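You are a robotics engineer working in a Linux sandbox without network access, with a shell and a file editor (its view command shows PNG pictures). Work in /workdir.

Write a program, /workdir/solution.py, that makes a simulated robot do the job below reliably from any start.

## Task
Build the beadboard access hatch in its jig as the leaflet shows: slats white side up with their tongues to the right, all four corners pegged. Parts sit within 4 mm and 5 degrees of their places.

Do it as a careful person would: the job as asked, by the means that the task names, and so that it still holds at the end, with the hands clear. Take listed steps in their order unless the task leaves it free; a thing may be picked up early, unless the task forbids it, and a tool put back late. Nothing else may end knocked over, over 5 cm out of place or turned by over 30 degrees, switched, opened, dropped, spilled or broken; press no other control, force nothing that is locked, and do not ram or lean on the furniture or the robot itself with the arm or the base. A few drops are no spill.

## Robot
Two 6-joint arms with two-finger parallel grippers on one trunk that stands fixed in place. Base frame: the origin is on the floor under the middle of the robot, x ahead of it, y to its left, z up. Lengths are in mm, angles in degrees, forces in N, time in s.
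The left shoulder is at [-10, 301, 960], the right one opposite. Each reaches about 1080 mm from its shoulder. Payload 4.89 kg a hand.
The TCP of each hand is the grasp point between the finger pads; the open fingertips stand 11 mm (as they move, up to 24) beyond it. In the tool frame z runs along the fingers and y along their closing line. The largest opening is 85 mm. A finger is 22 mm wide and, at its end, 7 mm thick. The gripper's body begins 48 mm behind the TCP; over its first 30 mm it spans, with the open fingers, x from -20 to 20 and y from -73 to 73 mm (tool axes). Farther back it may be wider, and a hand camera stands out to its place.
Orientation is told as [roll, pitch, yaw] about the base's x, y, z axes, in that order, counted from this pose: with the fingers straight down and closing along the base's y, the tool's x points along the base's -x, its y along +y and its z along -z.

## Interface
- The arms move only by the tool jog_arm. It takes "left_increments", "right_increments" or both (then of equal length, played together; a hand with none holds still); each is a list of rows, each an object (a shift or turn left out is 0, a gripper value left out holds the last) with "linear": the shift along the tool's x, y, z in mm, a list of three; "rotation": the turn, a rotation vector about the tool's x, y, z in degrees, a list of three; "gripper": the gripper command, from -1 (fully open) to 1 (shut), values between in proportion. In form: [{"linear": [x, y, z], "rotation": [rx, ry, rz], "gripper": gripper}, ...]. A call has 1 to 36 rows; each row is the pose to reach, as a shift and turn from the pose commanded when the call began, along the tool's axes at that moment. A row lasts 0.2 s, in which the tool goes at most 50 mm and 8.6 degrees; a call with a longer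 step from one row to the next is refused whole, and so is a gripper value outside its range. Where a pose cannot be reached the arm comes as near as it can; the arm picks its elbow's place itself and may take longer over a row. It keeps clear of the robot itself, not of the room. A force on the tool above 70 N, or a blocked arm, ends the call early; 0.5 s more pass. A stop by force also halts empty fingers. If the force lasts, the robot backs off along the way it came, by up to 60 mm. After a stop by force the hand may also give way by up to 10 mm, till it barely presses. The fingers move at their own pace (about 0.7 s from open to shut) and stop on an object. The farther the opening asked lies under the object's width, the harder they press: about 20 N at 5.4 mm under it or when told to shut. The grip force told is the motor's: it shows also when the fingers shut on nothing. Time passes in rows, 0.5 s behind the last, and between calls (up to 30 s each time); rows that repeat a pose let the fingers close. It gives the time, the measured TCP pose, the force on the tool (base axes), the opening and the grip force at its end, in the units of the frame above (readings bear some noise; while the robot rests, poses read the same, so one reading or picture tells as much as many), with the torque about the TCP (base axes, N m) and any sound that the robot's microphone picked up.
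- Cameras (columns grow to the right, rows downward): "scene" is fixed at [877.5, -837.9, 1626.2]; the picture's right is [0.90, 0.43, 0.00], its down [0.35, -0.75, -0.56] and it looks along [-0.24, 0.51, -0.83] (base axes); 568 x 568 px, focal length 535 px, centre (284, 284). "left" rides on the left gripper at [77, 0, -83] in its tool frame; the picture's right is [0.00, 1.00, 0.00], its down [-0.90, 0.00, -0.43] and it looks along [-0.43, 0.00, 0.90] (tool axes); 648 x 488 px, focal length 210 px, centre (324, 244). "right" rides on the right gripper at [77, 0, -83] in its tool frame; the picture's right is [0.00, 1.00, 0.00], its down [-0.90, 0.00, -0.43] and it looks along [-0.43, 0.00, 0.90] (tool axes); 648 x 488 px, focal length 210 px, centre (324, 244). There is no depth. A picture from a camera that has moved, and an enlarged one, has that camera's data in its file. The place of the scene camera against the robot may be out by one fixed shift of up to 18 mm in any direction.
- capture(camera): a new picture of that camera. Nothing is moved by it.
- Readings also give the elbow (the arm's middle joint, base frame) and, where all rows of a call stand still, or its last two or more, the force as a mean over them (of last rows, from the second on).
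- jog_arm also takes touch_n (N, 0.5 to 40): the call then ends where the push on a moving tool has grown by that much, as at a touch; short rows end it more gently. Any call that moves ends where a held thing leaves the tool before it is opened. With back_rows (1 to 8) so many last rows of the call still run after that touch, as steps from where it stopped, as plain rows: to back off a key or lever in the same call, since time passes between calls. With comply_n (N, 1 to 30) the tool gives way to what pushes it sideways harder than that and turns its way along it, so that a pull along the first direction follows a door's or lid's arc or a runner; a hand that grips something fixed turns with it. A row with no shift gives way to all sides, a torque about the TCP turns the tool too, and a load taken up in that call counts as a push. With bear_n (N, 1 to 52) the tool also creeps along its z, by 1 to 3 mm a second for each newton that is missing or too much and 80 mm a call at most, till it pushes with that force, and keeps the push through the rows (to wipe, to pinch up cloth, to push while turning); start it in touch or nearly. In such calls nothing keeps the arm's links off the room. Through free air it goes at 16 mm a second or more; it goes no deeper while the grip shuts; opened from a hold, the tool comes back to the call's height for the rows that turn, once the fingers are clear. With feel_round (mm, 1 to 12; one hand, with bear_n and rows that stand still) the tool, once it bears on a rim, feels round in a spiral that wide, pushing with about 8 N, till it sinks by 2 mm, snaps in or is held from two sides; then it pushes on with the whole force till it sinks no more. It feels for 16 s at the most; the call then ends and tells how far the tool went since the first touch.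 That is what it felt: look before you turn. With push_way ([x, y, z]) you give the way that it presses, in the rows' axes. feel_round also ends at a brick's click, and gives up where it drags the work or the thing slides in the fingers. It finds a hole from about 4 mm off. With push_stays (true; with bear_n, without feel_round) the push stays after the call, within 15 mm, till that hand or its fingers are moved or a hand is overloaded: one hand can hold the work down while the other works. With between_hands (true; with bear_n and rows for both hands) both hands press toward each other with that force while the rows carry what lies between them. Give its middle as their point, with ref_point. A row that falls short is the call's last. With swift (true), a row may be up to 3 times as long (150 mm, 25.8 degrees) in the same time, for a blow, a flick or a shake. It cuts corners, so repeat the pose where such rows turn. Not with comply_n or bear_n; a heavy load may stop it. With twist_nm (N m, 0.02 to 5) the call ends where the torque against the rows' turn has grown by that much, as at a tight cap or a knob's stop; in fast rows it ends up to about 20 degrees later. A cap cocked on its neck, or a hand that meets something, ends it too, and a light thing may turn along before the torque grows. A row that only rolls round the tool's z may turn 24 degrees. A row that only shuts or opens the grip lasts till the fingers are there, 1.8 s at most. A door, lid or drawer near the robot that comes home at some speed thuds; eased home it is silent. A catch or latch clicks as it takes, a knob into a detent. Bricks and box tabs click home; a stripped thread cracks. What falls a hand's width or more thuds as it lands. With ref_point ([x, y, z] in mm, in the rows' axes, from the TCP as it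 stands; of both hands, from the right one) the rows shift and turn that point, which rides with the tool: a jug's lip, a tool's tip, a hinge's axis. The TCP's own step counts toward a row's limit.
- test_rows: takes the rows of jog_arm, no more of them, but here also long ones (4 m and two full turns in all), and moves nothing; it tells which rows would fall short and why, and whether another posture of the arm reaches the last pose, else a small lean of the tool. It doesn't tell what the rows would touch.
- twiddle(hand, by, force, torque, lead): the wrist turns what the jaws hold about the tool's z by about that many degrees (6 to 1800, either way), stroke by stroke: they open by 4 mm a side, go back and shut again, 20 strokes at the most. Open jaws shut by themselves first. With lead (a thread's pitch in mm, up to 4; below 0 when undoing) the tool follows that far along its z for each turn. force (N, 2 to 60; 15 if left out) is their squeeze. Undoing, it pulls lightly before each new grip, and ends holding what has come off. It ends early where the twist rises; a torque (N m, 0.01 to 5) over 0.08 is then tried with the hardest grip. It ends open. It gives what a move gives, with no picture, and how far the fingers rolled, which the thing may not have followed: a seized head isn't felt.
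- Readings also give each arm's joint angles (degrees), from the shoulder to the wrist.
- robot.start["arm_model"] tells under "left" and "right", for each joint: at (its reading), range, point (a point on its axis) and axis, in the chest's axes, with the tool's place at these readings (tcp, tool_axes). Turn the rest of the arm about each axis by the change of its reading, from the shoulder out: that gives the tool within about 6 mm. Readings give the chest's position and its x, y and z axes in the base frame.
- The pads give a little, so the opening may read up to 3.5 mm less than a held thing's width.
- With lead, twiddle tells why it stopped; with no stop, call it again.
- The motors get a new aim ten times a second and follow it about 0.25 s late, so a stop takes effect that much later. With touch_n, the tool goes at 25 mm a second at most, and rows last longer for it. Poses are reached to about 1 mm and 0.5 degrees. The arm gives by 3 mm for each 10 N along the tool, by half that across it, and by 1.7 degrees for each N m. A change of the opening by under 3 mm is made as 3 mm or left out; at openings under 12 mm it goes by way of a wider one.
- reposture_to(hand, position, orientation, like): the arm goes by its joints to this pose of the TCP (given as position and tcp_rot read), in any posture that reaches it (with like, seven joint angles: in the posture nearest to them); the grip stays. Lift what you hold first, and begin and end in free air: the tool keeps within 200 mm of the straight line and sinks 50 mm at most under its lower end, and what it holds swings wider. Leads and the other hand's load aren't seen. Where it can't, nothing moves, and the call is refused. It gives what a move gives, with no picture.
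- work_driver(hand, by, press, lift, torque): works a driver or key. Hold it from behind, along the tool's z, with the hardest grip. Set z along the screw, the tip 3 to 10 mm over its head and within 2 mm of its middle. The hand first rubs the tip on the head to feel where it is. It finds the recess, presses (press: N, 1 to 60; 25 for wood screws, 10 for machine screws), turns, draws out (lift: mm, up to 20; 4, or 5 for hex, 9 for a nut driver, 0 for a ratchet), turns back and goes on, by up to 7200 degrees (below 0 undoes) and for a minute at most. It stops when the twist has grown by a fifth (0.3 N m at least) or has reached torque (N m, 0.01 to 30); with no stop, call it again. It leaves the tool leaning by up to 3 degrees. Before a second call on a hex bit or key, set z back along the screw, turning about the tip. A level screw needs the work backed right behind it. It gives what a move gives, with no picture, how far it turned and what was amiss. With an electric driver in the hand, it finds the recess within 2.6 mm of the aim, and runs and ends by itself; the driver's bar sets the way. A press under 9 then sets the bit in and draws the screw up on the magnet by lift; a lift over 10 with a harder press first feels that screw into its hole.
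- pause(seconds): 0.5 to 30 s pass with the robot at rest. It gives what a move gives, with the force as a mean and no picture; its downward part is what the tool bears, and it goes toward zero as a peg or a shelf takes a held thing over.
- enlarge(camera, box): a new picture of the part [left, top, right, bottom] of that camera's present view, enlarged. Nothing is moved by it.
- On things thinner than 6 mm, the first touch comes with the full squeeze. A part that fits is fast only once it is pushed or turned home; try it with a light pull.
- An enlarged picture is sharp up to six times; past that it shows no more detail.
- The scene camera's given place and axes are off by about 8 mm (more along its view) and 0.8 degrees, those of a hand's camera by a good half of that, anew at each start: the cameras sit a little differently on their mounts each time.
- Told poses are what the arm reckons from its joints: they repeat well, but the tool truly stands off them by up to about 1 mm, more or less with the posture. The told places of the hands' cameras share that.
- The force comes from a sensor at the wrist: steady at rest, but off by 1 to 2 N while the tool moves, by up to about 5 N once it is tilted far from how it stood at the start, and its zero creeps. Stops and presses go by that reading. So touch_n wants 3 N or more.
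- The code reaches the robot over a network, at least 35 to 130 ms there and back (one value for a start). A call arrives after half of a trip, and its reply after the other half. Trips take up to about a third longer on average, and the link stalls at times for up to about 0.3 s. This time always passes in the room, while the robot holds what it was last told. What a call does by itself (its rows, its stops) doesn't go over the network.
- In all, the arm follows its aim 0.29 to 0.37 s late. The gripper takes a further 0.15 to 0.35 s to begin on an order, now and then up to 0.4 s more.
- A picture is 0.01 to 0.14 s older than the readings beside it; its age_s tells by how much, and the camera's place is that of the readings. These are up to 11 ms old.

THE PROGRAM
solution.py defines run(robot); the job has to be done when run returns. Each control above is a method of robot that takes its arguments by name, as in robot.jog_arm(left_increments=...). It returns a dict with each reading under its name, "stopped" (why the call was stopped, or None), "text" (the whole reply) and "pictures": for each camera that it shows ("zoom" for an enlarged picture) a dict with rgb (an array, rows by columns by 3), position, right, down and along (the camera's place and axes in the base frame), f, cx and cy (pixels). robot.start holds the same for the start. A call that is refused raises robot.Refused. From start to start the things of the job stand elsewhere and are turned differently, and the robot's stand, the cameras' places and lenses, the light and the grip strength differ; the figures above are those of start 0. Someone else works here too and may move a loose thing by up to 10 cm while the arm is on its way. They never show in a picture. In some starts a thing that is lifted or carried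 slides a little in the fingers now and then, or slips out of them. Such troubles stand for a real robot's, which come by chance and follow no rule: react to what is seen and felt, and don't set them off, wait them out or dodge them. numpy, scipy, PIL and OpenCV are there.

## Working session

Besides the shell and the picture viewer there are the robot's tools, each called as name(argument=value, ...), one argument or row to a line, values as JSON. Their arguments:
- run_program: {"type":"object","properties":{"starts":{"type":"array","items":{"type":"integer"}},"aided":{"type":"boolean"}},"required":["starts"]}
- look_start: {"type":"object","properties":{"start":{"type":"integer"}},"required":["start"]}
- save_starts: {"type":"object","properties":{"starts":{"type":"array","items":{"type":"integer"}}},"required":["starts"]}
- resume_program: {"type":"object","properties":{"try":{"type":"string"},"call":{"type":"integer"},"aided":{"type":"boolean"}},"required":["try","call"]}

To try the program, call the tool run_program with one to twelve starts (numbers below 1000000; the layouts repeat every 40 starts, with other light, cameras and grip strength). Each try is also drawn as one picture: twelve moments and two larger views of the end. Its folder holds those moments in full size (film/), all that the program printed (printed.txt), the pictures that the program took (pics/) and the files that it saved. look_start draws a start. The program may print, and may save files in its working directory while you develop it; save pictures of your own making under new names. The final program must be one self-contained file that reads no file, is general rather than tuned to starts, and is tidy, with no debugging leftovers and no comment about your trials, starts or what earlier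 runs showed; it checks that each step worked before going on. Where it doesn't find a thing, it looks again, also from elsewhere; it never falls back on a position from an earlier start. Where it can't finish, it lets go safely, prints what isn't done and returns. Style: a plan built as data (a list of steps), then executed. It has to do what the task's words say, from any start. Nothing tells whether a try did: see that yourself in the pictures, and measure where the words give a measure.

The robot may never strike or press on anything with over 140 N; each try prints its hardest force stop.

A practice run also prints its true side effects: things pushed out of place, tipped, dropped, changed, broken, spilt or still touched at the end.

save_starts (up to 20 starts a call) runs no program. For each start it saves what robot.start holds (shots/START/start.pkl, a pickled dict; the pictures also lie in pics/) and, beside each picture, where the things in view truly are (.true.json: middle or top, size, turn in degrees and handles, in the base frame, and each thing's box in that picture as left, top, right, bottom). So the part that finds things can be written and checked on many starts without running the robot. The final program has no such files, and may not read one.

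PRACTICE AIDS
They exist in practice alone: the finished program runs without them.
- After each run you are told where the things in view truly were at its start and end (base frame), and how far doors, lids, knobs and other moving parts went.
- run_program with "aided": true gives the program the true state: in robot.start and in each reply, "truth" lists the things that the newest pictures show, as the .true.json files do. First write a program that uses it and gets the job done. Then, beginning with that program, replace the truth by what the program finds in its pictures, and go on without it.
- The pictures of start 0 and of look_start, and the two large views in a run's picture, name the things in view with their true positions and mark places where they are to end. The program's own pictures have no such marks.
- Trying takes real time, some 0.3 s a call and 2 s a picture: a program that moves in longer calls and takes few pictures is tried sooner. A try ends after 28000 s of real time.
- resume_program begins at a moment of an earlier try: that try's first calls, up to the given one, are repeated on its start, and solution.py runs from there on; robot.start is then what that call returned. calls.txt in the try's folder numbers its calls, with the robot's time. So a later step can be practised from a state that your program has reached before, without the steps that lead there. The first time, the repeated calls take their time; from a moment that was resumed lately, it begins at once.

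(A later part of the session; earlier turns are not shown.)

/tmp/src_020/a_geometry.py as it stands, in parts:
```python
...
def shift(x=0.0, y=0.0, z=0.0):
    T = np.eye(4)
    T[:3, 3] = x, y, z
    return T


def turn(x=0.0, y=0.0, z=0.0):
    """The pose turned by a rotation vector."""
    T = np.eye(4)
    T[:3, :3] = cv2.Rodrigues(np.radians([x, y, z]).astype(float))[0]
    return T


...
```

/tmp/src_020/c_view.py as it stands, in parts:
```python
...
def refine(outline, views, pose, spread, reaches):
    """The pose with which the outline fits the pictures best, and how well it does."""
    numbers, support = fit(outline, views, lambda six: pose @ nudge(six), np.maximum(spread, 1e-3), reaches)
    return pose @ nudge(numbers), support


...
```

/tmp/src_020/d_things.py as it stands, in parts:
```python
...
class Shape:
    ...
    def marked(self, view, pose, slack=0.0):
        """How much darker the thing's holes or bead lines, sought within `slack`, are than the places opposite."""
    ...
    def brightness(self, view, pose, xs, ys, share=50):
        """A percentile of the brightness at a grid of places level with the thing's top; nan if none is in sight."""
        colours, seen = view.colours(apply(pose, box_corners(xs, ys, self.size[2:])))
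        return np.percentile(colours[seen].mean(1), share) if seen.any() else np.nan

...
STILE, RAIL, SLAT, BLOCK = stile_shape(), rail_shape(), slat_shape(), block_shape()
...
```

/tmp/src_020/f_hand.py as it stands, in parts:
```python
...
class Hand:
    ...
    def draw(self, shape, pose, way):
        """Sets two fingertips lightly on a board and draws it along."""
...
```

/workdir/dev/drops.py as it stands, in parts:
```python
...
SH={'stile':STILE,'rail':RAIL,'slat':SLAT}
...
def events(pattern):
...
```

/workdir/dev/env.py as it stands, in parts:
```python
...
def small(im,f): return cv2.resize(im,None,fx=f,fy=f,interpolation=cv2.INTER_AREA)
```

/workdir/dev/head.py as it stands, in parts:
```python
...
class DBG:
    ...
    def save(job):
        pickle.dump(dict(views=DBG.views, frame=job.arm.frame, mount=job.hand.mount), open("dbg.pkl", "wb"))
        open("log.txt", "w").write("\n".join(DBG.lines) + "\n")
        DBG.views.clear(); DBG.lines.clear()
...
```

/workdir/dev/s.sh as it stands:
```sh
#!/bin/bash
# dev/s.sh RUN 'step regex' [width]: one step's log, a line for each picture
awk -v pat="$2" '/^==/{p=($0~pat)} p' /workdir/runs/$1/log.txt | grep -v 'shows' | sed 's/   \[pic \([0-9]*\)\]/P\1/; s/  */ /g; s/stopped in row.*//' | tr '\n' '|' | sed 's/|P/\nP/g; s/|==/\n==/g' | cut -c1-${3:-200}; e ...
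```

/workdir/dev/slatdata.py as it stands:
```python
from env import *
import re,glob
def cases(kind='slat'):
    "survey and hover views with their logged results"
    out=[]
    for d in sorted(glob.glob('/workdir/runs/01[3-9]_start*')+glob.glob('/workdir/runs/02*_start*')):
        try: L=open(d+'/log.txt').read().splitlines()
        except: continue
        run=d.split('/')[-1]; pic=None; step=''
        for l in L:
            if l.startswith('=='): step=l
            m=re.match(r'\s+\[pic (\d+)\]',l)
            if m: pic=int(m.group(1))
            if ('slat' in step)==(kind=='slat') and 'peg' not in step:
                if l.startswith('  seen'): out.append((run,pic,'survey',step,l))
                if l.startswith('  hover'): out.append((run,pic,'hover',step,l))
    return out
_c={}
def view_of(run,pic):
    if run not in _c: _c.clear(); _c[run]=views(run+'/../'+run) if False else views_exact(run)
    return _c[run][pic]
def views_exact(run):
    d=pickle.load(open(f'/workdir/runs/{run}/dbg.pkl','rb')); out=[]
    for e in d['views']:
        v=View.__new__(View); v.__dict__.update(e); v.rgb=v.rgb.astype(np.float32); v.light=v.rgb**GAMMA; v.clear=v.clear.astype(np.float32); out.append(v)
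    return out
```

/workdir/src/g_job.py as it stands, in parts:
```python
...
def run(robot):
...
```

run_program(
  starts=[123,111,131,136,122,140,141,142,143,144,145,146],
)

```text
start 123: the program ran to its end; ended at 961 s after 392 calls; force stops 0; side effects: none; picture: runs/020_start123/film.png
truly, at the start (base frame, mm): grooved stile middle [389.0, 27.0, 752.0], turned -137.0 degrees; tenoned rail middle [558.0, 114.0, 752.0], turned -43.0 degrees; grooved stile middle [535.0, -20.0, 752.0], turned 43.0 degrees; tenoned rail middle [634.0, 189.0, 752.0], turned -45.0 degrees; beadboard slat middle [857.0, -425.0, 753.0], turned 40.0 degrees; button peg middle [565.0, -177.0, 757.0], turned 142.0 degrees; beadboard slat middle [967.0, -412.0, 755.0], turned 45.0 degrees; button peg middle [656.0, -237.0, 762.0], turned -45.0 degrees; beadboard slat middle [1021.0, -357.0, 755.0], turned 45.0 degrees; button peg middle [757.0, -369.0, 757.0], turned 39.0 degrees; beadboard slat middle [1076.0, -303.0, 755.0], turned 45.0 degrees; button peg middle [786.0, -327.0, 757.0], turned -127.0 degrees; leaflet middle [911.0, 161.0, 873.0], turned -53.0 degrees
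truly, at the end (base frame, mm): grooved stile middle [719.0, -54.0, 764.0], turned -45.0 degrees; tenoned rail middle [730.0, -189.0, 764.0], turned -45.0 degrees; grooved stile middle [865.0, -199.0, 764.0], turned 135.0 degrees; tenoned rail middle [854.0, -65.0, 764.0], turned 135.0 degrees; beadboard slat middle [747.0, -81.0, 764.0], turned -45.0 degrees; button peg middle [793.0, -258.0, 770.0], turned 147.0 degrees; beadboard slat middle [776.0, -111.0, 764.0], turned -45.0 degrees; button peg middle [922.0, -128.0, 770.0], turned -45.0 degrees; beadboard slat middle [806.0, -141.0, 764.0], turned -45.0 degrees; button peg middle [661.0, -125.0, 770.0], turned 33.0 degrees; beadboard slat middle [836.0, -171.0, 764.0], turned -45.0 degrees; button peg middle [791.0, 4.0, 770.0], turned -142.0 degrees; leaflet middle [911.0, 161.0, 873.0], turned -53.0 degrees
Trouble with 'slide the near rail into the left stile': the fingers met something beside the rail
Trouble with 'slide the third slat into the grooves': the hand was stopped on its way: stopped in row 7 (right hand): the held thing left the tool; the commanded pose is now the measured one
Trouble with 'slide the right stile onto the tenons': the stile is not where it was seen
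Trouble with 'slide the right stile onto the tenons': the stile is not where it was seen
Trouble with 'slide the right stile onto the tenons': the stile is not where it was seen

start 111: the program ran to its end; ended at 672 s after 340 calls; force stops 0; side effects: none; picture: runs/020_start111/film.png
truly, at the start (base frame, mm): grooved stile middle [464.0, -260.0, 752.0], turned 56.0 degrees; tenoned rail middle [548.0, -86.0, 752.0], turned -38.0 degrees; grooved stile middle [504.0, -172.0, 752.0], turned 47.0 degrees; tenoned rail middle [643.0, -40.0, 752.0], turned 137.0 degrees; beadboard slat middle [877.0, -643.0, 755.0], turned 45.0 degrees; button peg middle [611.0, -366.0, 757.0], turned -115.0 degrees; beadboard slat middle [931.0, -588.0, 755.0], turned 47.0 degrees; button peg middle [690.0, -426.0, 757.0], turned -134.0 degrees; beadboard slat middle [986.0, -534.0, 755.0], turned 45.0 degrees; button peg middle [824.0, -488.0, 757.0], turned 154.0 degrees; beadboard slat middle [997.0, -435.0, 754.0], turned 53.0 degrees; button peg middle [717.0, -467.0, 757.0], turned 151.0 degrees; leaflet middle [880.0, -15.0, 873.0], turned -46.0 degrees
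truly, at the end (base frame, mm): grooved stile middle [684.0, -231.0, 764.0], turned -45.0 degrees; tenoned rail middle [694.0, -366.0, 764.0], turned -45.0 degrees; grooved stile middle [829.0, -376.0, 764.0], turned 135.0 degrees; tenoned rail middle [818.0, -242.0, 764.0], turned 135.0 degrees; beadboard slat middle [710.0, -259.0, 764.0], turned -45.0 degrees; button peg middle [625.0, -303.0, 770.0], turned -119.0 degrees; beadboard slat middle [741.0, -288.0, 764.0], turned -45.0 degrees; button peg middle [755.0, -173.0, 770.0], turned -133.0 degrees; beadboard slat middle [771.0, -318.0, 764.0], turned -45.0 degrees; button peg middle [757.0, -434.0, 770.0], turned 150.0 degrees; beadboard slat middle [801.0, -348.0, 764.0], turned -45.0 degrees; button peg middle [887.0, -305.0, 770.0], turned 147.0 degrees; leaflet middle [880.0, -15.0, 873.0], turned -46.0 degrees

start 131: the program ran to its end; ended at 659 s after 343 calls; force stops 0; side effects: none; picture: runs/020_start131/film.png
truly, at the start (base frame, mm): grooved stile middle [408.0, -44.0, 752.0], turned 41.0 degrees; tenoned rail middle [541.0, 28.0, 752.0], turned -44.0 degrees; grooved stile middle [493.0, -18.0, 752.0], turned 46.0 degrees; tenoned rail middle [623.0, 90.0, 752.0], turned 132.0 degrees; beadboard slat middle [828.0, -470.0, 754.0], turned 45.0 degrees; button peg middle [595.0, -247.0, 762.0], turned -45.0 degrees; beadboard slat middle [931.0, -447.0, 755.0], turned 45.0 degrees; button peg middle [525.0, -213.0, 757.0], turned -125.0 degrees; beadboard slat middle [986.0, -393.0, 755.0], turned 45.0 degrees; button peg middle [614.0, -313.0, 757.0], turned -147.0 degrees; beadboard slat middle [1040.0, -338.0, 755.0], turned 45.0 degrees; button peg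 middle [734.0, -334.0, 757.0], turned -114.0 degrees; leaflet middle [875.0, 133.0, 873.0], turned -39.0 degrees
truly, at the end (base frame, mm): grooved stile middle [684.0, -90.0, 764.0], turned -45.0 degrees; tenoned rail middle [694.0, -224.0, 764.0], turned -45.0 degrees; grooved stile middle [829.0, -235.0, 764.0], turned 135.0 degrees; tenoned rail middle [818.0, -100.0, 764.0], turned 135.0 degrees; beadboard slat middle [711.0, -117.0, 764.0], turned -45.0 degrees; button peg middle [626.0, -162.0, 770.0], turned -45.0 degrees; beadboard slat middle [741.0, -147.0, 764.0], turned -45.0 degrees; button peg middle [757.0, -293.0, 770.0], turned -124.0 degrees; beadboard slat middle [771.0, -176.0, 764.0], turned -45.0 degrees; button peg middle [755.0, -32.0, 770.0], turned -146.0 degrees; beadboard slat middle [801.0, -206.0, 764.0], turned -45.0 degrees; button peg middle [887.0, -164.0, 770.0], turned -117.0 degrees; leaflet middle [875.0, 133.0, 873.0], turned -39.0 degrees

start 136: the program ran to its end; ended at 827 s after 374 calls; force stops 0; side effects: none; picture: runs/020_start136/film.png
truly, at the start (base frame, mm): grooved stile middle [458.0, -181.0, 752.0], turned 37.0 degrees; tenoned rail middle [538.0, -22.0, 752.0], turned -39.0 degrees; grooved stile middle [460.0, -55.0, 752.0], turned 47.0 degrees; tenoned rail middle [612.0, 75.0, 752.0], turned -53.0 degrees; beadboard slat middle [877.0, -572.0, 755.0], turned 45.0 degrees; button peg middle [610.0, -372.0, 757.0], turned -48.0 degrees; beadboard slat middle [937.0, -512.0, 755.0], turned 45.0 degrees; button peg middle [655.0, -330.0, 757.0], turned 150.0 degrees; beadboard slat middle [986.0, -464.0, 755.0], turned 45.0 degrees; button peg middle [629.0, -296.0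, 757.0], turned -110.0 degrees; beadboard slat middle [992.0, -375.0, 754.0], turned 49.0 degrees; button peg middle [698.0, -382.0, 757.0], turned -115.0 degrees; leaflet middle [854.0, 76.0, 873.0], turned -47.0 degrees
truly, at the end (base frame, mm): grooved stile middle [684.0, -161.0, 764.0], turned -45.0 degrees; tenoned rail middle [694.0, -295.0, 764.0], turned -45.0 degrees; grooved stile middle [829.0, -306.0, 764.0], turned 135.0 degrees; tenoned rail middle [819.0, -171.0, 764.0], turned 135.0 degrees; beadboard slat middle [711.0, -187.0, 764.0], turned -45.0 degrees; button peg middle [626.0, -232.0, 770.0], turned -48.0 degrees; beadboard slat middle [741.0, -217.0, 764.0], turned -45.0 degrees; button peg middle [887.0, -234.0, 770.0], turned 147.0 degrees; beadboard slat middle [771.0, -247.0, 764.0], turned -45.0 degrees; button peg middle [758.0, -364.0, 770.0], turned -108.0 degrees; beadboard slat middle [801.0, -277.0, 764.0], turned -45.0 degrees; button peg middle [755.0, -102.0, 770.0], turned -117.0 degrees; leaflet middle [854.0, 76.0, 873.0], turned -47.0 degrees
Trouble with 'lay the left stile into the jig': the stile is not where it was seen
Trouble with 'slide the second slat into the grooves': something lies in the way in the jig
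Trouble with 'slide the second slat into the grooves': the hand was stopped on its way: stopped in row 4 (right hand): the held thing left the tool; the commanded pose is now the measured one
Trouble with 'slide the right stile onto the tenons': the stile is not where it was seen
Trouble with 'slide the right stile onto the tenons': the stile is not where it was seen

start 122: the program ran to its end; ended at 882 s after 383 calls; force stops 0; side effects: none; picture: runs/020_start122/film.png
truly, at the start (base frame, mm): grooved stile middle [407.0, -55.0, 752.0], turned 42.0 degrees; tenoned rail middle [565.0, 37.0, 752.0], turned -44.0 degrees; grooved stile middle [481.0, -14.0, 752.0], turned 45.0 degrees; tenoned rail middle [590.0, 136.0, 752.0], turned 143.0 degrees; beadboard slat middle [783.0, -458.0, 751.0], turned 38.0 degrees; button peg middle [595.0, -247.0, 762.0], turned -45.0 degrees; beadboard slat middle [931.0, -447.0, 755.0], turned 45.0 degrees; button peg middle [634.0, -255.0, 757.0], turned 71.0 degrees; beadboard slat middle [986.0, -393.0, 755.0], turned 45.0 degrees; button peg middle [537.0, -253.0, 757.0], turned 14.0 degrees; beadboard slat middle [1077.0, -303.0, 751.0], turned 44.0 degrees; button peg middle [583.0, -297.0, 757.0], turned -33.0 degrees; leaflet middle [865.0, 75.0, 873.0], turned -45.0 degrees
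truly, at the end (base frame, mm): grooved stile middle [684.0, -90.0, 764.0], turned -45.0 degrees; tenoned rail middle [695.0, -224.0, 764.0], turned -45.0 degrees; grooved stile middle [829.0, -235.0, 764.0], turned 135.0 degrees; tenoned rail middle [819.0, -100.0, 764.0], turned 135.0 degrees; beadboard slat middle [712.0, -116.0, 764.0], turned -45.0 degrees; button peg middle [626.0, -161.0, 770.0], turned -45.0 degrees; beadboard slat middle [741.0, -146.0, 764.0], turned -45.0 degrees; button peg middle [756.0, -32.0, 770.0], turned 72.0 degrees; beadboard slat middle [771.0, -176.0, 764.0], turned -45.0 degrees; button peg middle [757.0, -293.0, 770.0], turned 10.0 degrees; beadboard slat middle [801.0, -206.0, 764.0], turned -45.0 degrees; button peg middle [887.0, -164.0, 770.0], turned -33.0 degrees; leaflet middle [865.0, 75.0, 873.0], turned -45.0 degrees
Trouble with 'slide the first slat into the grooves': the slat is not where it was seen
Trouble with 'slide the third slat into the grooves': the slat is not where it was seen
Trouble with 'slide the third slat into the grooves': the slat is not where it was seen
Trouble with 'slide the fourth slat into the grooves': the slat is not where it was seen
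Trouble with 'slide the fourth slat into the grooves': the slat is not where it was seen
Trouble with 'slide the fourth slat into the grooves': the slat is not where it was seen
Trouble with 'slide the right stile onto the tenons': the stile is not where it was seen
Trouble with 'slide the right stile onto the tenons': the stile is not where it was seen
Trouble with 'slide the right stile onto the tenons': the stile is not where it was seen

start 140: the program ran to its end; ended at 681 s after 340 calls; force stops 0; side effects: none; picture: runs/020_start140/film.png
truly, at the start (base frame, mm): grooved stile middle [499.0, -140.0, 752.0], turned 52.0 degrees; tenoned rail middle [529.0, 49.0, 752.0], turned -42.0 degrees; grooved stile middle [482.0, 1.0, 752.0], turned 45.0 degrees; tenoned rail middle [541.0, 153.0, 752.0], turned 131.0 degrees; beadboard slat middle [877.0, -502.0, 755.0], turned 45.0 degrees; button peg middle [675.0, -276.0, 757.0], turned -79.0 degrees; beadboard slat middle [931.0, -447.0, 755.0], turned 45.0 degrees; button peg middle [621.0, -273.0, 762.0], turned -45.0 degrees; beadboard slat middle [986.0, -393.0, 755.0], turned 45.0 degrees; button peg middle [784.0, -423.0, 757.0], turned -31.0 degrees; beadboard slat middle [1040.0, -338.0, 755.0], turned 45.0 degrees; button peg middle [816.0, -392.0, 757.0], turned 119.0 degrees; leaflet middle [875.0, 103.0, 873.0], turned -46.0 degrees
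truly, at the end (base frame, mm): grooved stile middle [684.0, -90.0, 764.0], turned -45.0 degrees; tenoned rail middle [694.0, -225.0, 764.0], turned -45.0 degrees; grooved stile middle [829.0, -235.0, 764.0], turned 135.0 degrees; tenoned rail middle [819.0, -100.0, 764.0], turned 135.0 degrees; beadboard slat middle [711.0, -117.0, 764.0], turned -45.0 degrees; button peg middle [755.0, -32.0, 770.0], turned -79.0 degrees; beadboard slat middle [741.0, -147.0, 764.0], turned -45.0 degrees; button peg middle [887.0, -163.0, 770.0], turned -46.0 degrees; beadboard slat middle [771.0, -177.0, 764.0], turned -45.0 degrees; button peg middle [625.0, -161.0, 770.0], turned -34.0 degrees; beadboard slat middle [801.0, -206.0, 764.0], turned -45.0 degrees; button peg middle [757.0, -293.0, 770.0], turned 125.0 degrees; leaflet middle [875.0, 103.0, 873.0], turned -46.0 degrees

start 141: the program ran to its end; ended at 721 s after 349 calls; force stops 0; side effects: none; picture: runs/020_start141/film.png
truly, at the start (base frame, mm): grooved stile middle [460.0, -182.0, 752.0], turned 45.0 degrees; tenoned rail middle [537.0, -39.0, 752.0], turned -40.0 degrees; grooved stile middle [393.0, -11.0, 752.0], turned 39.0 degrees; tenoned rail middle [619.0, 1.0, 752.0], turned -47.0 degrees; beadboard slat middle [797.0, -521.0, 751.0], turned 57.0 degrees; button peg middle [588.0, -346.0, 757.0], turned -155.0 degrees; beadboard slat middle [931.0, -518.0, 755.0], turned 45.0 degrees; button peg middle [632.0, -144.0, 757.0], turned -158.0 degrees; beadboard slat middle [986.0, -464.0, 755.0], turned 45.0 degrees; button peg middle [728.0, -396.0, 757.0], turned 86.0 degrees; beadboard slat middle [1017.0, -343.0, 754.0], turned 53.0 degrees; button peg middle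 [599.0, -401.0, 757.0], turned -104.0 degrees; leaflet middle [793.0, 96.0, 873.0], turned -34.0 degrees
truly, at the end (base frame, mm): grooved stile middle [684.0, -161.0, 764.0], turned -45.0 degrees; tenoned rail middle [694.0, -295.0, 764.0], turned -45.0 degrees; grooved stile middle [829.0, -306.0, 764.0], turned 135.0 degrees; tenoned rail middle [818.0, -171.0, 764.0], turned 135.0 degrees; beadboard slat middle [711.0, -187.0, 764.0], turned -45.0 degrees; button peg middle [626.0, -233.0, 770.0], turned -153.0 degrees; beadboard slat middle [741.0, -217.0, 764.0], turned -45.0 degrees; button peg middle [757.0, -364.0, 770.0], turned 178.0 degrees; beadboard slat middle [771.0, -247.0, 764.0], turned -45.0 degrees; button peg middle [887.0, -235.0, 770.0], turned 57.0 degrees; beadboard slat middle [801.0, -277.0, 764.0], turned -45.0 degrees; button peg middle [755.0, -103.0, 770.0], turned -101.0 degrees; leaflet middle [793.0, 96.0, 873.0], turned -34.0 degrees
Trouble with 'slide the near rail into the left stile': the hand was stopped on its way: stopped in row 4 (right hand): the held thing left the tool; the commanded pose is now the measured one

start 142: the program ran to its end; ended at 793 s after 360 calls; force stops 0; side effects: none; picture: runs/020_start142/film.png
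truly, at the start (base frame, mm): grooved stile middle [463.0, -63.0, 752.0], turned 45.0 degrees; tenoned rail middle [580.0, 65.0, 752.0], turned -52.0 degrees; grooved stile middle [494.0, 36.0, 752.0], turned 49.0 degrees; tenoned rail middle [669.0, 107.0, 752.0], turned -56.0 degrees; beadboard slat middle [865.0, -432.0, 754.0], turned 40.0 degrees; button peg middle [653.0, -192.0, 757.0], turned 61.0 degrees; beadboard slat middle [967.0, -412.0, 755.0], turned 45.0 degrees; button peg middle [770.0, -304.0, 757.0], turned 45.0 degrees; beadboard slat middle [1021.0, -358.0, 755.0], turned 45.0 degrees; button peg middle [748.0, -356.0, 757.0], turned 171.0 degrees; beadboard slat middle [1062.0, -231.0, 754.0], turned 36.0 degrees; button peg middle [808.0, -340.0, 757.0], turned -80.0 degrees; leaflet middle [909.0, 114.0, 873.0], turned -42.0 degrees
truly, at the end (base frame, mm): grooved stile middle [719.0, -55.0, 764.0], turned -45.0 degrees; tenoned rail middle [729.0, -189.0, 764.0], turned -45.0 degrees; grooved stile middle [864.0, -200.0, 764.0], turned 135.0 degrees; tenoned rail middle [854.0, -65.0, 764.0], turned 135.0 degrees; beadboard slat middle [747.0, -81.0, 764.0], turned -45.0 degrees; button peg middle [661.0, -126.0, 770.0], turned 56.0 degrees; beadboard slat middle [777.0, -111.0, 764.0], turned -45.0 degrees; button peg middle [791.0, 3.0, 770.0], turned 43.0 degrees; beadboard slat middle [806.0, -142.0, 764.0], turned -45.0 degrees; button peg middle [922.0, -129.0, 770.0], turned 172.0 degrees; beadboard slat middle [836.0, -171.0, 764.0], turned -45.0 degrees; button peg middle [792.0, -258.0, 770.0], turned -79.0 degrees; leaflet middle [909.0, 114.0, 873.0], turned -42.0 degrees
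Trouble with 'slide the right stile onto the tenons': the stile is not where it was seen
Trouble with 'slide the right stile onto the tenons': the stile is not where it was seen
Trouble with 'slide the right stile onto the tenons': the stile is not where it was seen

start 143: the program ran to its end; ended at 700 s after 348 calls; force stops 0; side effects: none; picture: runs/020_start143/film.png
truly, at the start (base frame, mm): grooved stile middle [489.0, -63.0, 752.0], turned 46.0 degrees; tenoned rail middle [542.0, 118.0, 752.0], turned -43.0 degrees; grooved stile middle [507.0, 46.0, 752.0], turned 43.0 degrees; tenoned rail middle [601.0, 166.0, 752.0], turned -44.0 degrees; beadboard slat middle [912.0, -466.0, 755.0], turned 45.0 degrees; button peg middle [569.0, -229.0, 757.0], turned -117.0 degrees; beadboard slat middle [967.0, -412.0, 755.0], turned 45.0 degrees; button peg middle [689.0, -214.0, 757.0], turned 145.0 degrees; beadboard slat middle [1021.0, -357.0, 755.0], turned 45.0 degrees; button peg middle [810.0, -381.0, 757.0], turned -175.0 degrees; beadboard slat middle [1076.0, -303.0, 755.0], turned 45.0 degrees; button peg middle [618.0, -267.0, 757.0], turned -178.0 degrees; leaflet middle [915.0, 111.0, 873.0], turned -39.0 degrees
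truly, at the end (base frame, mm): grooved stile middle [719.0, -55.0, 764.0], turned -45.0 degrees; tenoned rail middle [729.0, -189.0, 764.0], turned -45.0 degrees; grooved stile middle [864.0, -200.0, 764.0], turned 135.0 degrees; tenoned rail middle [854.0, -65.0, 764.0], turned 135.0 degrees; beadboard slat middle [746.0, -82.0, 764.0], turned -45.0 degrees; button peg middle [661.0, -126.0, 770.0], turned -126.0 degrees; beadboard slat middle [775.0, -112.0, 764.0], turned -45.0 degrees; button peg middle [790.0, 3.0, 770.0], turned 147.0 degrees; beadboard slat middle [805.0, -142.0, 764.0], turned -45.0 degrees; button peg middle [792.0, -258.0, 770.0], turned -167.0 degrees; beadboard slat middle [835.0, -172.0, 764.0], turned -45.0 degrees; button peg middle [922.0, -129.0, 770.0], turned -176.0 degrees; leaflet middle [915.0, 111.0, 873.0], turned -39.0 degrees

start 144: the program ran to its end; ended at 725 s after 369 calls; force stops 0; side effects: none; picture: runs/020_start144/film.png
truly, at the start (base frame, mm): grooved stile middle [459.0, -119.0, 752.0], turned 51.0 degrees; tenoned rail middle [545.0, 45.0, 752.0], turned -47.0 degrees; grooved stile middle [508.0, -43.0, 752.0], turned 36.0 degrees; tenoned rail middle [606.0, 99.0, 752.0], turned -47.0 degrees; beadboard slat middle [823.0, -479.0, 755.0], turned 44.0 degrees; button peg middle [595.0, -305.0, 757.0], turned 23.0 degrees; beadboard slat middle [931.0, -447.0, 755.0], turned 45.0 degrees; button peg middle [628.0, -333.0, 757.0], turned 98.0 degrees; beadboard slat middle [986.0, -393.0, 755.0], turned 45.0 degrees; button peg middle [829.0, -375.0, 757.0], turned 0.0 degrees; beadboard slat middle [1040.0, -338.0, 755.0], turned 45.0 degrees; button peg middle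 [705.0, -301.0, 757.0], turned 106.0 degrees; leaflet middle [871.0, 119.0, 873.0], turned -36.0 degrees
truly, at the end (base frame, mm): grooved stile middle [684.0, -90.0, 764.0], turned -45.0 degrees; tenoned rail middle [694.0, -224.0, 764.0], turned -45.0 degrees; grooved stile middle [829.0, -234.0, 764.0], turned 135.0 degrees; tenoned rail middle [818.0, -100.0, 764.0], turned 135.0 degrees; beadboard slat middle [711.0, -117.0, 764.0], turned -45.0 degrees; button peg middle [625.0, -162.0, 770.0], turned 24.0 degrees; beadboard slat middle [741.0, -147.0, 764.0], turned -45.0 degrees; button peg middle [887.0, -163.0, 770.0], turned 99.0 degrees; beadboard slat middle [771.0, -177.0, 764.0], turned -45.0 degrees; button peg middle [758.0, -292.0, 770.0], turned 3.0 degrees; beadboard slat middle [802.0, -206.0, 764.0], turned -45.0 degrees; button peg middle [755.0, -32.0, 770.0], turned 101.0 degrees; leaflet middle [871.0, 119.0, 873.0], turned -36.0 degrees

start 145: the program ran to its end; ended at 696 s after 349 calls; force stops 0; side effects: none; picture: runs/020_start145/film.png
truly, at the start (base frame, mm): grooved stile middle [480.0, 2.0, 752.0], turned -146.0 degrees; tenoned rail middle [604.0, 115.0, 752.0], turned -50.0 degrees; grooved stile middle [539.0, 75.0, 752.0], turned 43.0 degrees; tenoned rail middle [650.0, 179.0, 752.0], turned -41.0 degrees; beadboard slat middle [913.0, -393.0, 755.0], turned 46.0 degrees; button peg middle [697.0, -160.0, 757.0], turned -180.0 degrees; beadboard slat middle [967.0, -341.0, 755.0], turned 45.0 degrees; button peg middle [564.0, -135.0, 757.0], turned 63.0 degrees; beadboard slat middle [1021.0, -287.0, 755.0], turned 45.0 degrees; button peg middle [669.0, -216.0, 757.0],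 turned -55.0 degrees; beadboard slat middle [1076.0, -232.0, 755.0], turned 45.0 degrees; button peg middle [792.0, -255.0, 757.0], turned 41.0 degrees; leaflet middle [938.0, 163.0, 873.0], turned -37.0 degrees
truly, at the end (base frame, mm): grooved stile middle [719.0, 16.0, 764.0], turned -45.0 degrees; tenoned rail middle [730.0, -118.0, 764.0], turned -45.0 degrees; grooved stile middle [865.0, -129.0, 764.0], turned 135.0 degrees; tenoned rail middle [854.0, 5.0, 764.0], turned 135.0 degrees; beadboard slat middle [746.0, -11.0, 764.0], turned -45.0 degrees; button peg middle [923.0, -58.0, 770.0], turned -179.0 degrees; beadboard slat middle [776.0, -41.0, 764.0], turned -45.0 degrees; button peg middle [793.0, -187.0, 770.0], turned 54.0 degrees; beadboard slat middle [807.0, -71.0, 764.0], turned -45.0 degrees; button peg middle [791.0, 74.0, 770.0], turned -72.0 degrees; beadboard slat middle [837.0, -101.0, 764.0], turned -45.0 degrees; button peg middle [661.0, -55.0, 770.0], turned 32.0 degrees; leaflet middle [938.0, 163.0, 873.0], turned -37.0 degrees

start 146: the program ran to its end; ended at 738 s after 360 calls; force stops 0; side effects: none; picture: runs/020_start146/film.png
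truly, at the start (base frame, mm): grooved stile middle [452.0, -93.0, 752.0], turned 39.0 degrees; tenoned rail middle [536.0, 41.0, 752.0], turned -45.0 degrees; grooved stile middle [460.0, 17.0, 752.0], turned 49.0 degrees; tenoned rail middle [572.0, 105.0, 752.0], turned 131.0 degrees; beadboard slat middle [873.0, -507.0, 755.0], turned 46.0 degrees; button peg middle [535.0, -205.0, 757.0], turned -88.0 degrees; beadboard slat middle [931.0, -447.0, 755.0], turned 45.0 degrees; button peg middle [613.0, -220.0, 757.0], turned -64.0 degrees; beadboard slat middle [986.0, -393.0, 755.0], turned 45.0 degrees; button peg middle [597.0, -291.0, 757.0], turned -79.0 degrees; beadboard slat middle [1000.0, -297.0, 754.0], turned 38.0 degrees; button peg middle [672.0, -270.0, 757.0], turned 60.0 degrees; leaflet middle [821.0, 108.0, 873.0], turned -46.0 degrees
truly, at the end (base frame, mm): grooved stile middle [684.0, -90.0, 764.0], turned -45.0 degrees; tenoned rail middle [694.0, -225.0, 764.0], turned -45.0 degrees; grooved stile middle [829.0, -235.0, 764.0], turned 135.0 degrees; tenoned rail middle [818.0, -100.0, 764.0], turned 135.0 degrees; beadboard slat middle [710.0, -118.0, 764.0], turned -45.0 degrees; button peg middle [757.0, -293.0, 770.0], turned -88.0 degrees; beadboard slat middle [740.0, -147.0, 764.0], turned -45.0 degrees; button peg middle [626.0, -162.0, 770.0], turned -58.0 degrees; beadboard slat middle [771.0, -177.0, 764.0], turned -45.0 degrees; button peg middle [887.0, -163.0, 770.0], turned -79.0 degrees; beadboard slat middle [800.0, -207.0, 764.0], turned -45.0 degrees; button peg middle [755.0, -32.0, 770.0], turned 57.0 degrees; leaflet middle [821.0, 108.0, 873.0], turned -46.0 degrees
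Trouble with 'slide the right stile onto the tenons': the stile is not where it was seen
Trouble with 'slide the right stile onto the tenons': the stile is not where it was seen
Trouble with 'slide the right stile onto the tenons': the stile is not where it was seen
```

```bash
cd /workdir; cp solution.py /tmp/sol_020.py; rm -rf /tmp/src_020; cp -r src /tmp/src_020; for s in 142 146 136; do dev/s.sh 020_start$s 'right stile' 170 | head -9; done; dev/s.sh 020_start122 'slat' 170 | grep -B1 'TROUBLE' | head -16; dev/s.sh 020_start136 'second slat' 260 | head -12
```

```text
== slide the right stile onto the tenons
P49| seen [('stile', -201.0, -94.0, -11.0, -176, 1), ('stile', 253.0, -13.0, -11.0, 92, 1)]
P50| hover None [-0. 0. 0. -0. 0. -0.] z -11.1 slope 1.3 3.90 (180, 0, 9) [253.24 -12.79 -11.12 0.98 -1.14 92.31]| TROUBLE the stile is not where it was seen [253.62 -13.
P51| seen [('stile', -202.0, -94.0, -12.0, -176, 2), ('stile', 254.0, -14.0, -12.0, 92, 2)]
P52| hover None [ 0. -0. 0. 0. -0. -0.] z -11.7 slope 1.6 3.28 (180, 0, 9) [253.61 -14.03 -11.7 1.17 -1.39 92.36]| TROUBLE the stile is not where it was seen [253.33 -14.
P53| seen [('stile', -202.0, -94.0, -12.0, -176, 2), ('stile', 253.0, -14.0, -12.0, 92, 2)]
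P54| hover None [ 0. 0. 0. -0. 0. -0.] z -11.6 slope 1.5 3.44 (180, 0, 9) [253.36 -13.62 -11.57 1.1 -1.28 92.28]| TROUBLE the stile is not where it was seen [253.26 -14.1
P55| seen [('stile', -202.0, -94.0, -11.0, -176, 1), ('stile', 254.0, -14.0, -12.0, 92, 1)]
P56| hover stile [ 0.17 -0.75 -0.5 -1.11 -0.07 0.03] z -11.8 slope 0.4 1.00 1.25 3.90 (180, 0, 9) [-201.62 -94.42 -11.26 -0.02 -2.22 -175.89]| grip 45.20 28.00 [-0.67 -0.
== slide the right stile onto the tenons
P49| seen [('stile', -211.0, -82.0, -11.0, -176, 2), ('stile', 253.0, 14.0, -11.0, 87, 2)]
P50| hover None [ 0. 0. 0. 0. -0. 0.] z -11.2 slope 2.0 3.73 (180, 0, 9) [252.77 13.9 -11.23 -1.52 1.54 87.21]| TROUBLE the stile is not where it was seen [251.71 15.27 7
P51| seen [('stile', -211.0, -82.0, -11.0, -176, 2), ('stile', 253.0, 14.0, -12.0, 87, 2)]
P52| hover None [ 0. 0. 0. -0. 0. -0.] z -11.5 slope 1.9 3.47 (180, 0, 9) [253.3 13.78 -11.51 -1.47 1.55 87.13]| TROUBLE the stile is not where it was seen [253.47 15.05 
P53| seen [('stile', -212.0, -83.0, -10.0, -175, 6), ('stile', 254.0, 14.0, -12.0, 87, 2)]
P54| hover None [-0. 0. 0. -0. -0. -0.] z -11.8 slope 2.1 3.15 (180, -15, 9) [253.94 14.13 -11.83 -1.56 1.7 87.27]| TROUBLE the stile is not where it was seen [253.27 0.4
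P55| seen [('stile', -211.0, -82.0, -11.0, -176, 2), ('stile', 254.0, 14.0, -12.0, 88, 2)]
P56| hover stile [ 0.23 -1.33 -0.9 -1.8 -0.05 0.02] z -11.8 slope 0.5 1.00 1.25 3.90 (180, 0, 9) [-210.93 -81.92 -10.86 -0.12 -3.44 -175.64]| grip 44.80 36.00 [ 0.27 -0.2
== slide the right stile onto the tenons
P55| seen [('stile', -211.0, -84.0, -11.0, -178, 2), ('stile', 253.0, 15.0, -12.0, 87, 2)]
P56| hover None [-0. 0. 0. 0. -0. -0.] z -12.4 slope 2.0 2.59 (180, -30, 9) [252.74 14.79 -12.38 -1.43 1.64 87.18]| TROUBLE the stile is not where it was seen [251. -13.9
P57| seen [('stile', -211.0, -84.0, -10.0, -178, 2), ('stile', 222.0, -7.0, 10.0, 89, 0)]
P58| hover None [-0. 0. 0. 0. 0. -0.] z 9.9 slope 0.3 3.90 (180, 0, 9) [221.72 -6.91 9.91 -0.21 0.31 89.28]| TROUBLE the stile is not where it was seen [221.33 -6.61 96.4
P59| seen [('stile', -211.0, -83.0, -11.0, -178, 2), ('rail', 254.0, 14.0, -12.0, 88, 2)]
P60| hover stile [-0.07 -0.38 -1.15 -1.38 -0.22 -0.05] z -11.9 slope 0.3 1.00 1.25 3.90 (180, 0, 9) [-211.21 -83.46 -10.7 0.04 -2.47 -178.07]| grip 44.80 33.70 [-0.48 -0.
P61| in hand [-0.44 -0.7 -0.22 0.2 -0.02 -0.1 ] 1.00 gap 44.80
P62| in hand [ 0.07 -0.14 -0.08 -0.12 -0.02 -0.02] 0.96 gap 44.80| lowered [ 0.15 0.35 -0.26] -0.06 [-0.14 0. -0.7 ] [ 0.04 -0. 0.01]
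P21| seen [('slat', 450.0, 0.0, -1.0, -180, 1), ('slat', 450.0, -76.0, -1.0, 180, 1), ('slat', 354.0, -188.0, -4.0, 171, 2), ('slat', 451.0, 123.0, -4.0, 180, 9), ('slat'
P22| hover None [ 0. 0. 0. -0. -0. -0.] z -2.8 slope 2.6 3.90 (0, 0, 9) [ 494.9 -241.99 -2.81 3.95 0.82 178.34]| TROUBLE the slat is not where it was seen [ 496.58 -242.2
--
P35| seen [('slat', 450.0, 0.0, -1.0, -180, 1), ('slat', 450.0, 124.0, -3.0, -180, 17), ('slat', 495.0, -242.0, -3.0, 179, 3)]
P36| hover None [0. 0. 0. 0. 0. 0.] z -3.3 slope 2.9 3.90 (0, 0, 9) [ 495.1 -241.73 -3.34 4.27 1.52 178.8 ]| TROUBLE the slat is not where it was seen [ 495.73 -242.4 71.
P37| seen [('slat', 450.0, 0.0, -0.0, 180, 1), ('slat', 451.0, 122.0, -4.0, 179, 24), ('slat', 477.0, -233.0, 15.0, 0, 10), ('slat', 233.0, -80.0, 64.0, 0, 1)]
P38| hover None [-0. 0. 0. -0. 0. 0.] z 64.4 slope 0.7 3.90 (0, 0, 9) [232.58 -80.38 64.43 -0.53 -0.53 0.35]| TROUBLE the slat is not where it was seen [232.23 -79.99 139
--
P47| seen [('slat', 451.0, 123.0, -5.0, 179, 23), ('slat', 571.0, -255.0, -14.0, 0, 4), ('slat', 495.0, -243.0, -3.0, 179, 3)]
P48| hover None [ 0. 0. 0. -0. -0. 0.] z -14.0 slope 4.2 -0.24 (0, 15, 9) [ 570.82 -254.52 -14.03 4.16 0.09 0.03]| TROUBLE the slat is not where it was seen [ 585.61 -254
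--
P50| seen [('slat', 449.0, -49.0, -1.0, 179, 1), ('slat', 500.0, -254.0, -13.0, 0, 3), ('slat', 230.0, -90.0, 36.0, 1, 1)]
P51| hover None [ 0. -0. 0. -0. -0. 0.] z 35.7 slope 1.2 3.90 (0, 0, 9) [229.85 -89.86 35.69 -1.06 -0.53 0.66]| TROUBLE the slat is not where it was seen [230.39 -90.26 1
P52| seen [('slat', 449.0, -49.0, -1.0, 179, 0), ('slat', 482.0, -234.0, 9.0, 180, 1), ('slat', 229.0, -90.0, 34.0, 0, 0)]
P53| hover None [ 0. -0. 0. 0. -0. 0.] z 34.4 slope 0.4 3.90 (0, 0, 9) [228.7 -89.79 34.43 -0.33 0.23 0.24]| TROUBLE the slat is not where it was seen [228.33 -89.78 109.
== slide the second slat into the grooves
P29| seen [('slat', 450.0, -1.0, -1.0, -180, 1), ('slat', 449.0, -70.0, -1.0, 179, 1), ('slat', 392.0, 65.0, -3.0, -178, 11)]
P30| hover slat [-0.72 0.6 -0.49 -0.22 0.89 0.16] z -1.4 slope 0.3 1.00 1.25 3.90 (0, 0, 9) [449.12 -70.04 -0.91 0.9 0.41 179.45]| grip 47.20 33.70 [-0.94 0.36 0.76] [-0.17 0.2 0.17 0.1 0.1 -0.21]
P31| in hand [-0.2 0.48 -0.68 0.03 0.04 0.25] 0.99 gap 47.20
P32| in hand [-0.13 0.24 -0.11 0.16 0.1 0.14] 1.00 gap 47.20| put down [449.83 -70.64 -1.4 ] -8.39| TROUBLE something lies in the way in the jig [449.38 -70.41 38.93] 44.00
P33| seen [('slat', 240.0, -1.0, -0.0, 88, 1), ('slat', 445.0, -2.0, 0.0, 180, 2), ('slat', 392.0, 65.0, -1.0, -176, 7)]
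P34| hover slat [-0.21 0.1 -0. 0.8 0.05 0.02] z -0.4 slope 0.4 0.94 1.19 2.23 (0, 0, 5) [240.25 -0.89 -0.35 -0.69 -0.24 88.35]| grip 47.20 33.50 [0.09 0.6 1.02] [ 0.05 -0.3 0.32 -0.1 -0.2 -0.05]| TROUBLE the hand was stopped on its way: 
P35| seen [('slat', 244.0, -1.0, -0.0, 87, 0), ('slat', 388.0, 62.0, 7.0, -175, 3), ('slat', 446.0, -2.0, -1.0, 180, 2)]
P36| hover slat [-0.57 -0.04 -0.12 0.46 0.34 -0.01] z -0.5 slope 0.5 1.00 1.25 3.59 (0, 0, 9) [243.52 -0.64 -0.35 -0.23 -0.11 86.64]| grip 47.20 33.80 [-0.7 0.01 0.93] [ 0.16 -0.1 0.11 -0.1 -0. 0.21]
P37| in hand [-0.27 0.31 0.15 0.07 0.25 0.09] 1.00 gap 47.20
P38| in hand [ 0.02 0.02 0.03 0.05 -0.02 -0.06] 1.00 gap 47.20| lowered [ 0.07 -0.36 -0.29] 0.06 [ 0.35 -0.07 0.4 ] [0.01 0.05 0.02]| level 0.40 -0.14| slid [-117.8 0. 0. ] False [120.7 0.31 6.81] 90.06 [-0.21 -0.07 -0.8 ] [ 0.02 -0.02 0.01]
P39| check [18.09 0. 0. ] 0.06 1.00 0.2885844| push [132.9 -0.07 9.23] [ 0.64 -0.36 1.7 ] True
```

```bash
cd /workdir/dev; cat > a_tmp.py <<'EOF'
from drops import *
def P(x,y,z,h,r=0,p=0): return shift(x,y,z)@turn(z=h)
ims=[]
v=view_of('020_start142',49); ims.append(draw(v,[(STILE.outline,shift(253.24,-12.79,-11.12)@turn(0.98,-1.14,92.31))],3,False)[700:1300,600:1400])
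v=view_of('020_start122',37); ims.append(cv2.resize(draw(v,[(SLAT.outline,shift(232.58,-80.38,64.43))],1,False),(800,600)))
v=view_of('020_start122',47); ims.append(cv2.resize(draw(v,[(SLAT.outline,shift(571,-254,-14)),(SLAT.outline,shift(495,-243,-3))],1,False),(800,600)))
v=view_of('020_start122',50); ims.append(cv2.resize(draw(v,[(SLAT.outline,shift(229.85,-89.86,35.69))],1,False),(800,600)))
save([small(i,0.8) for i in ims],2)
EOF
python3 a_tmp.py; grep -A12 'pic 49' ../runs/020_start142/log.txt | cut -c1-100
```

```text
   [pic 49]
    shows stile 1.00 1.00 2.65 1.89
    shows stile 0.07 0.12 0.97 5.25
    shows rail 0.33 0.81 1.26 1.31
    shows stile 0.94 0.00 1.09 1.00
    shows stile 0.03 0.92 1.03 1.09
    shows stile 0.47 0.24 0.98 1.26
    shows rail 0.22 0.74 1.02 1.57
  seen [('stile', -201.0, -94.0, -11.0, -176, 1), ('stile', 253.0, -13.0, -11.0, 92, 1)]
   [pic 50]
    shows stile 0.11 0.36 1.08 0.96
  hover None [-0.  0.  0. -0.  0. -0.] z -11.1 slope 1.3 3.90 (180, 0, 9) [253.24 -12.79 -11.12   0.
  TROUBLE the stile is not where it was seen [253.62 -13.12  76.31] 57.10
```

View /tmp/m.png

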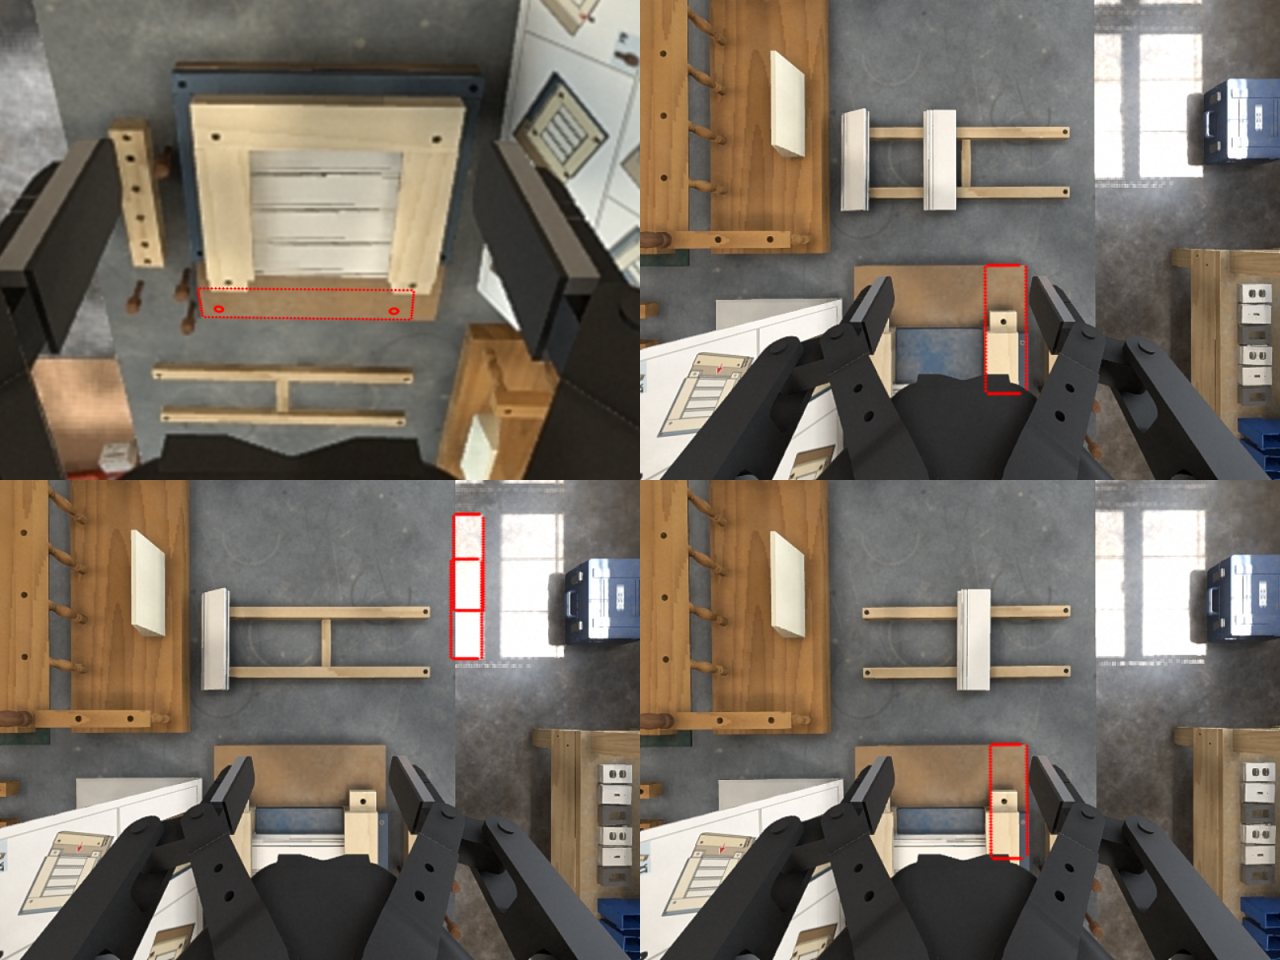

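```bash
cd /workdir/dev; cat > t_stats.py <<'EOF'
from drops import *
import sys, multiprocessing as mp
def work(run):
    out=[]
    for r,pic,step,l,drop in events(run.split('_')[0]):
        if r!=run or not l.startswith('  seen'): continue
        v=view_of(run,pic)
        for name,x,y,z,h,sl in eval(l[7:]):
            s=SH[name]
            if sl>45: continue
            pose,sup=refine(s.outline,[v],shift(x,y,z)@turn(z=h),(2,2,2,1+sl,1+sl,1),(5,3,2))
            half=s.size[0]/2; xs=np.linspace(-.7,.7,12)*half
            lo,hi=(s.brightness(v,pose,xs,(-4,4,12),q) for q in (15,85))
            out.append((run,pic,name,x,y,z,round(sup,2),round(s.marked(v,pose,2.)/s.clear_mark,2),round(float(lo/hi),2)))
    return out
if __name__=='__main__':
    runs=sorted(d.split('/')[-1] for p in sys.argv[1:] for d in glob.glob(f'/workdir/runs/{p}_start*'))
    with mp.Pool(2) as p: R=sum(p.map(work,runs,1),[])
    print(len(R))
    for r in R:
        if (r[7]<0.6 and r[2]!='slat' or not r[8]>0.8) and not (r[2]=='stile' and 250<r[3]<256): print(*r)
    print('slat marks',np.percentile([r[7] for r in R if r[2]=='slat'],[1,5,20,50]))
EOF
OMP_NUM_THREADS=1 OPENBLAS_NUM_THREADS=1 python3 t_stats.py 019 020 | head -70
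```

```text
805
019_start19 84 stile -47.0 -50.0 10.0 0.18 0.05 0.95
019_start19 85 rail 454.0 -82.0 -5.0 0.19 0.0 0.46
019_start19 88 stile -46.0 -49.0 11.0 0.17 0.06 0.95
019_start19 89 rail 469.0 -96.0 -15.0 0.12 0.0 0.44
019_start19 90 stile -38.0 -39.0 -8.0 0.11 0.0 0.84
019_start2 6 rail -203.0 93.0 -13.0 0.98 2.02 0.8
019_start2 22 rail -204.0 93.0 -12.0 0.99 1.95 0.8
019_start22 89 stile 238.0 -6.0 24.0 0.47 0.06 0.91
019_start22 95 stile 238.0 -5.0 23.0 0.47 0.09 0.92
019_start22 101 stile 238.0 -6.0 23.0 0.46 0.1 0.91
019_start24 96 stile 105.0 -253.0 -10.0 0.98 0.0 0.68
019_start24 109 stile 106.0 -254.0 -10.0 1.0 0.0 0.7
019_start24 115 stile 115.0 -245.0 -10.0 0.96 0.0 0.69
019_start28 9 rail -133.0 34.0 -12.0 0.71 1.86 0.78
019_start28 72 stile 256.0 14.0 -12.0 0.43 0.0 0.96
020_start122 37 slat 233.0 -80.0 64.0 0.65 1.99 0.55
020_start122 50 slat 230.0 -90.0 36.0 0.61 2.4 0.59
020_start122 52 slat 229.0 -90.0 34.0 0.61 2.31 0.59
020_start122 54 slat 229.0 -82.0 56.0 0.63 1.83 0.54
020_start123 56 stile 256.0 14.0 -11.0 0.49 0.0 0.95
020_start136 57 stile 222.0 -7.0 10.0 0.52 0.0 0.95
020_start136 59 rail 254.0 14.0 -12.0 0.42 0.08 0.96
020_start141 6 rail -138.0 70.0 -11.0 1.0 1.74 0.79
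020_start141 11 rail -138.0 70.0 -12.0 1.0 1.78 0.78
020_start141 19 rail -138.0 69.0 -11.0 0.99 1.72 0.76
020_start142 6 rail -128.0 80.0 -11.0 0.98 1.94 0.8
020_start142 12 rail -128.0 80.0 -12.0 0.99 1.81 0.8
slat marks [0.59 1.04 1.49 2.04]
```

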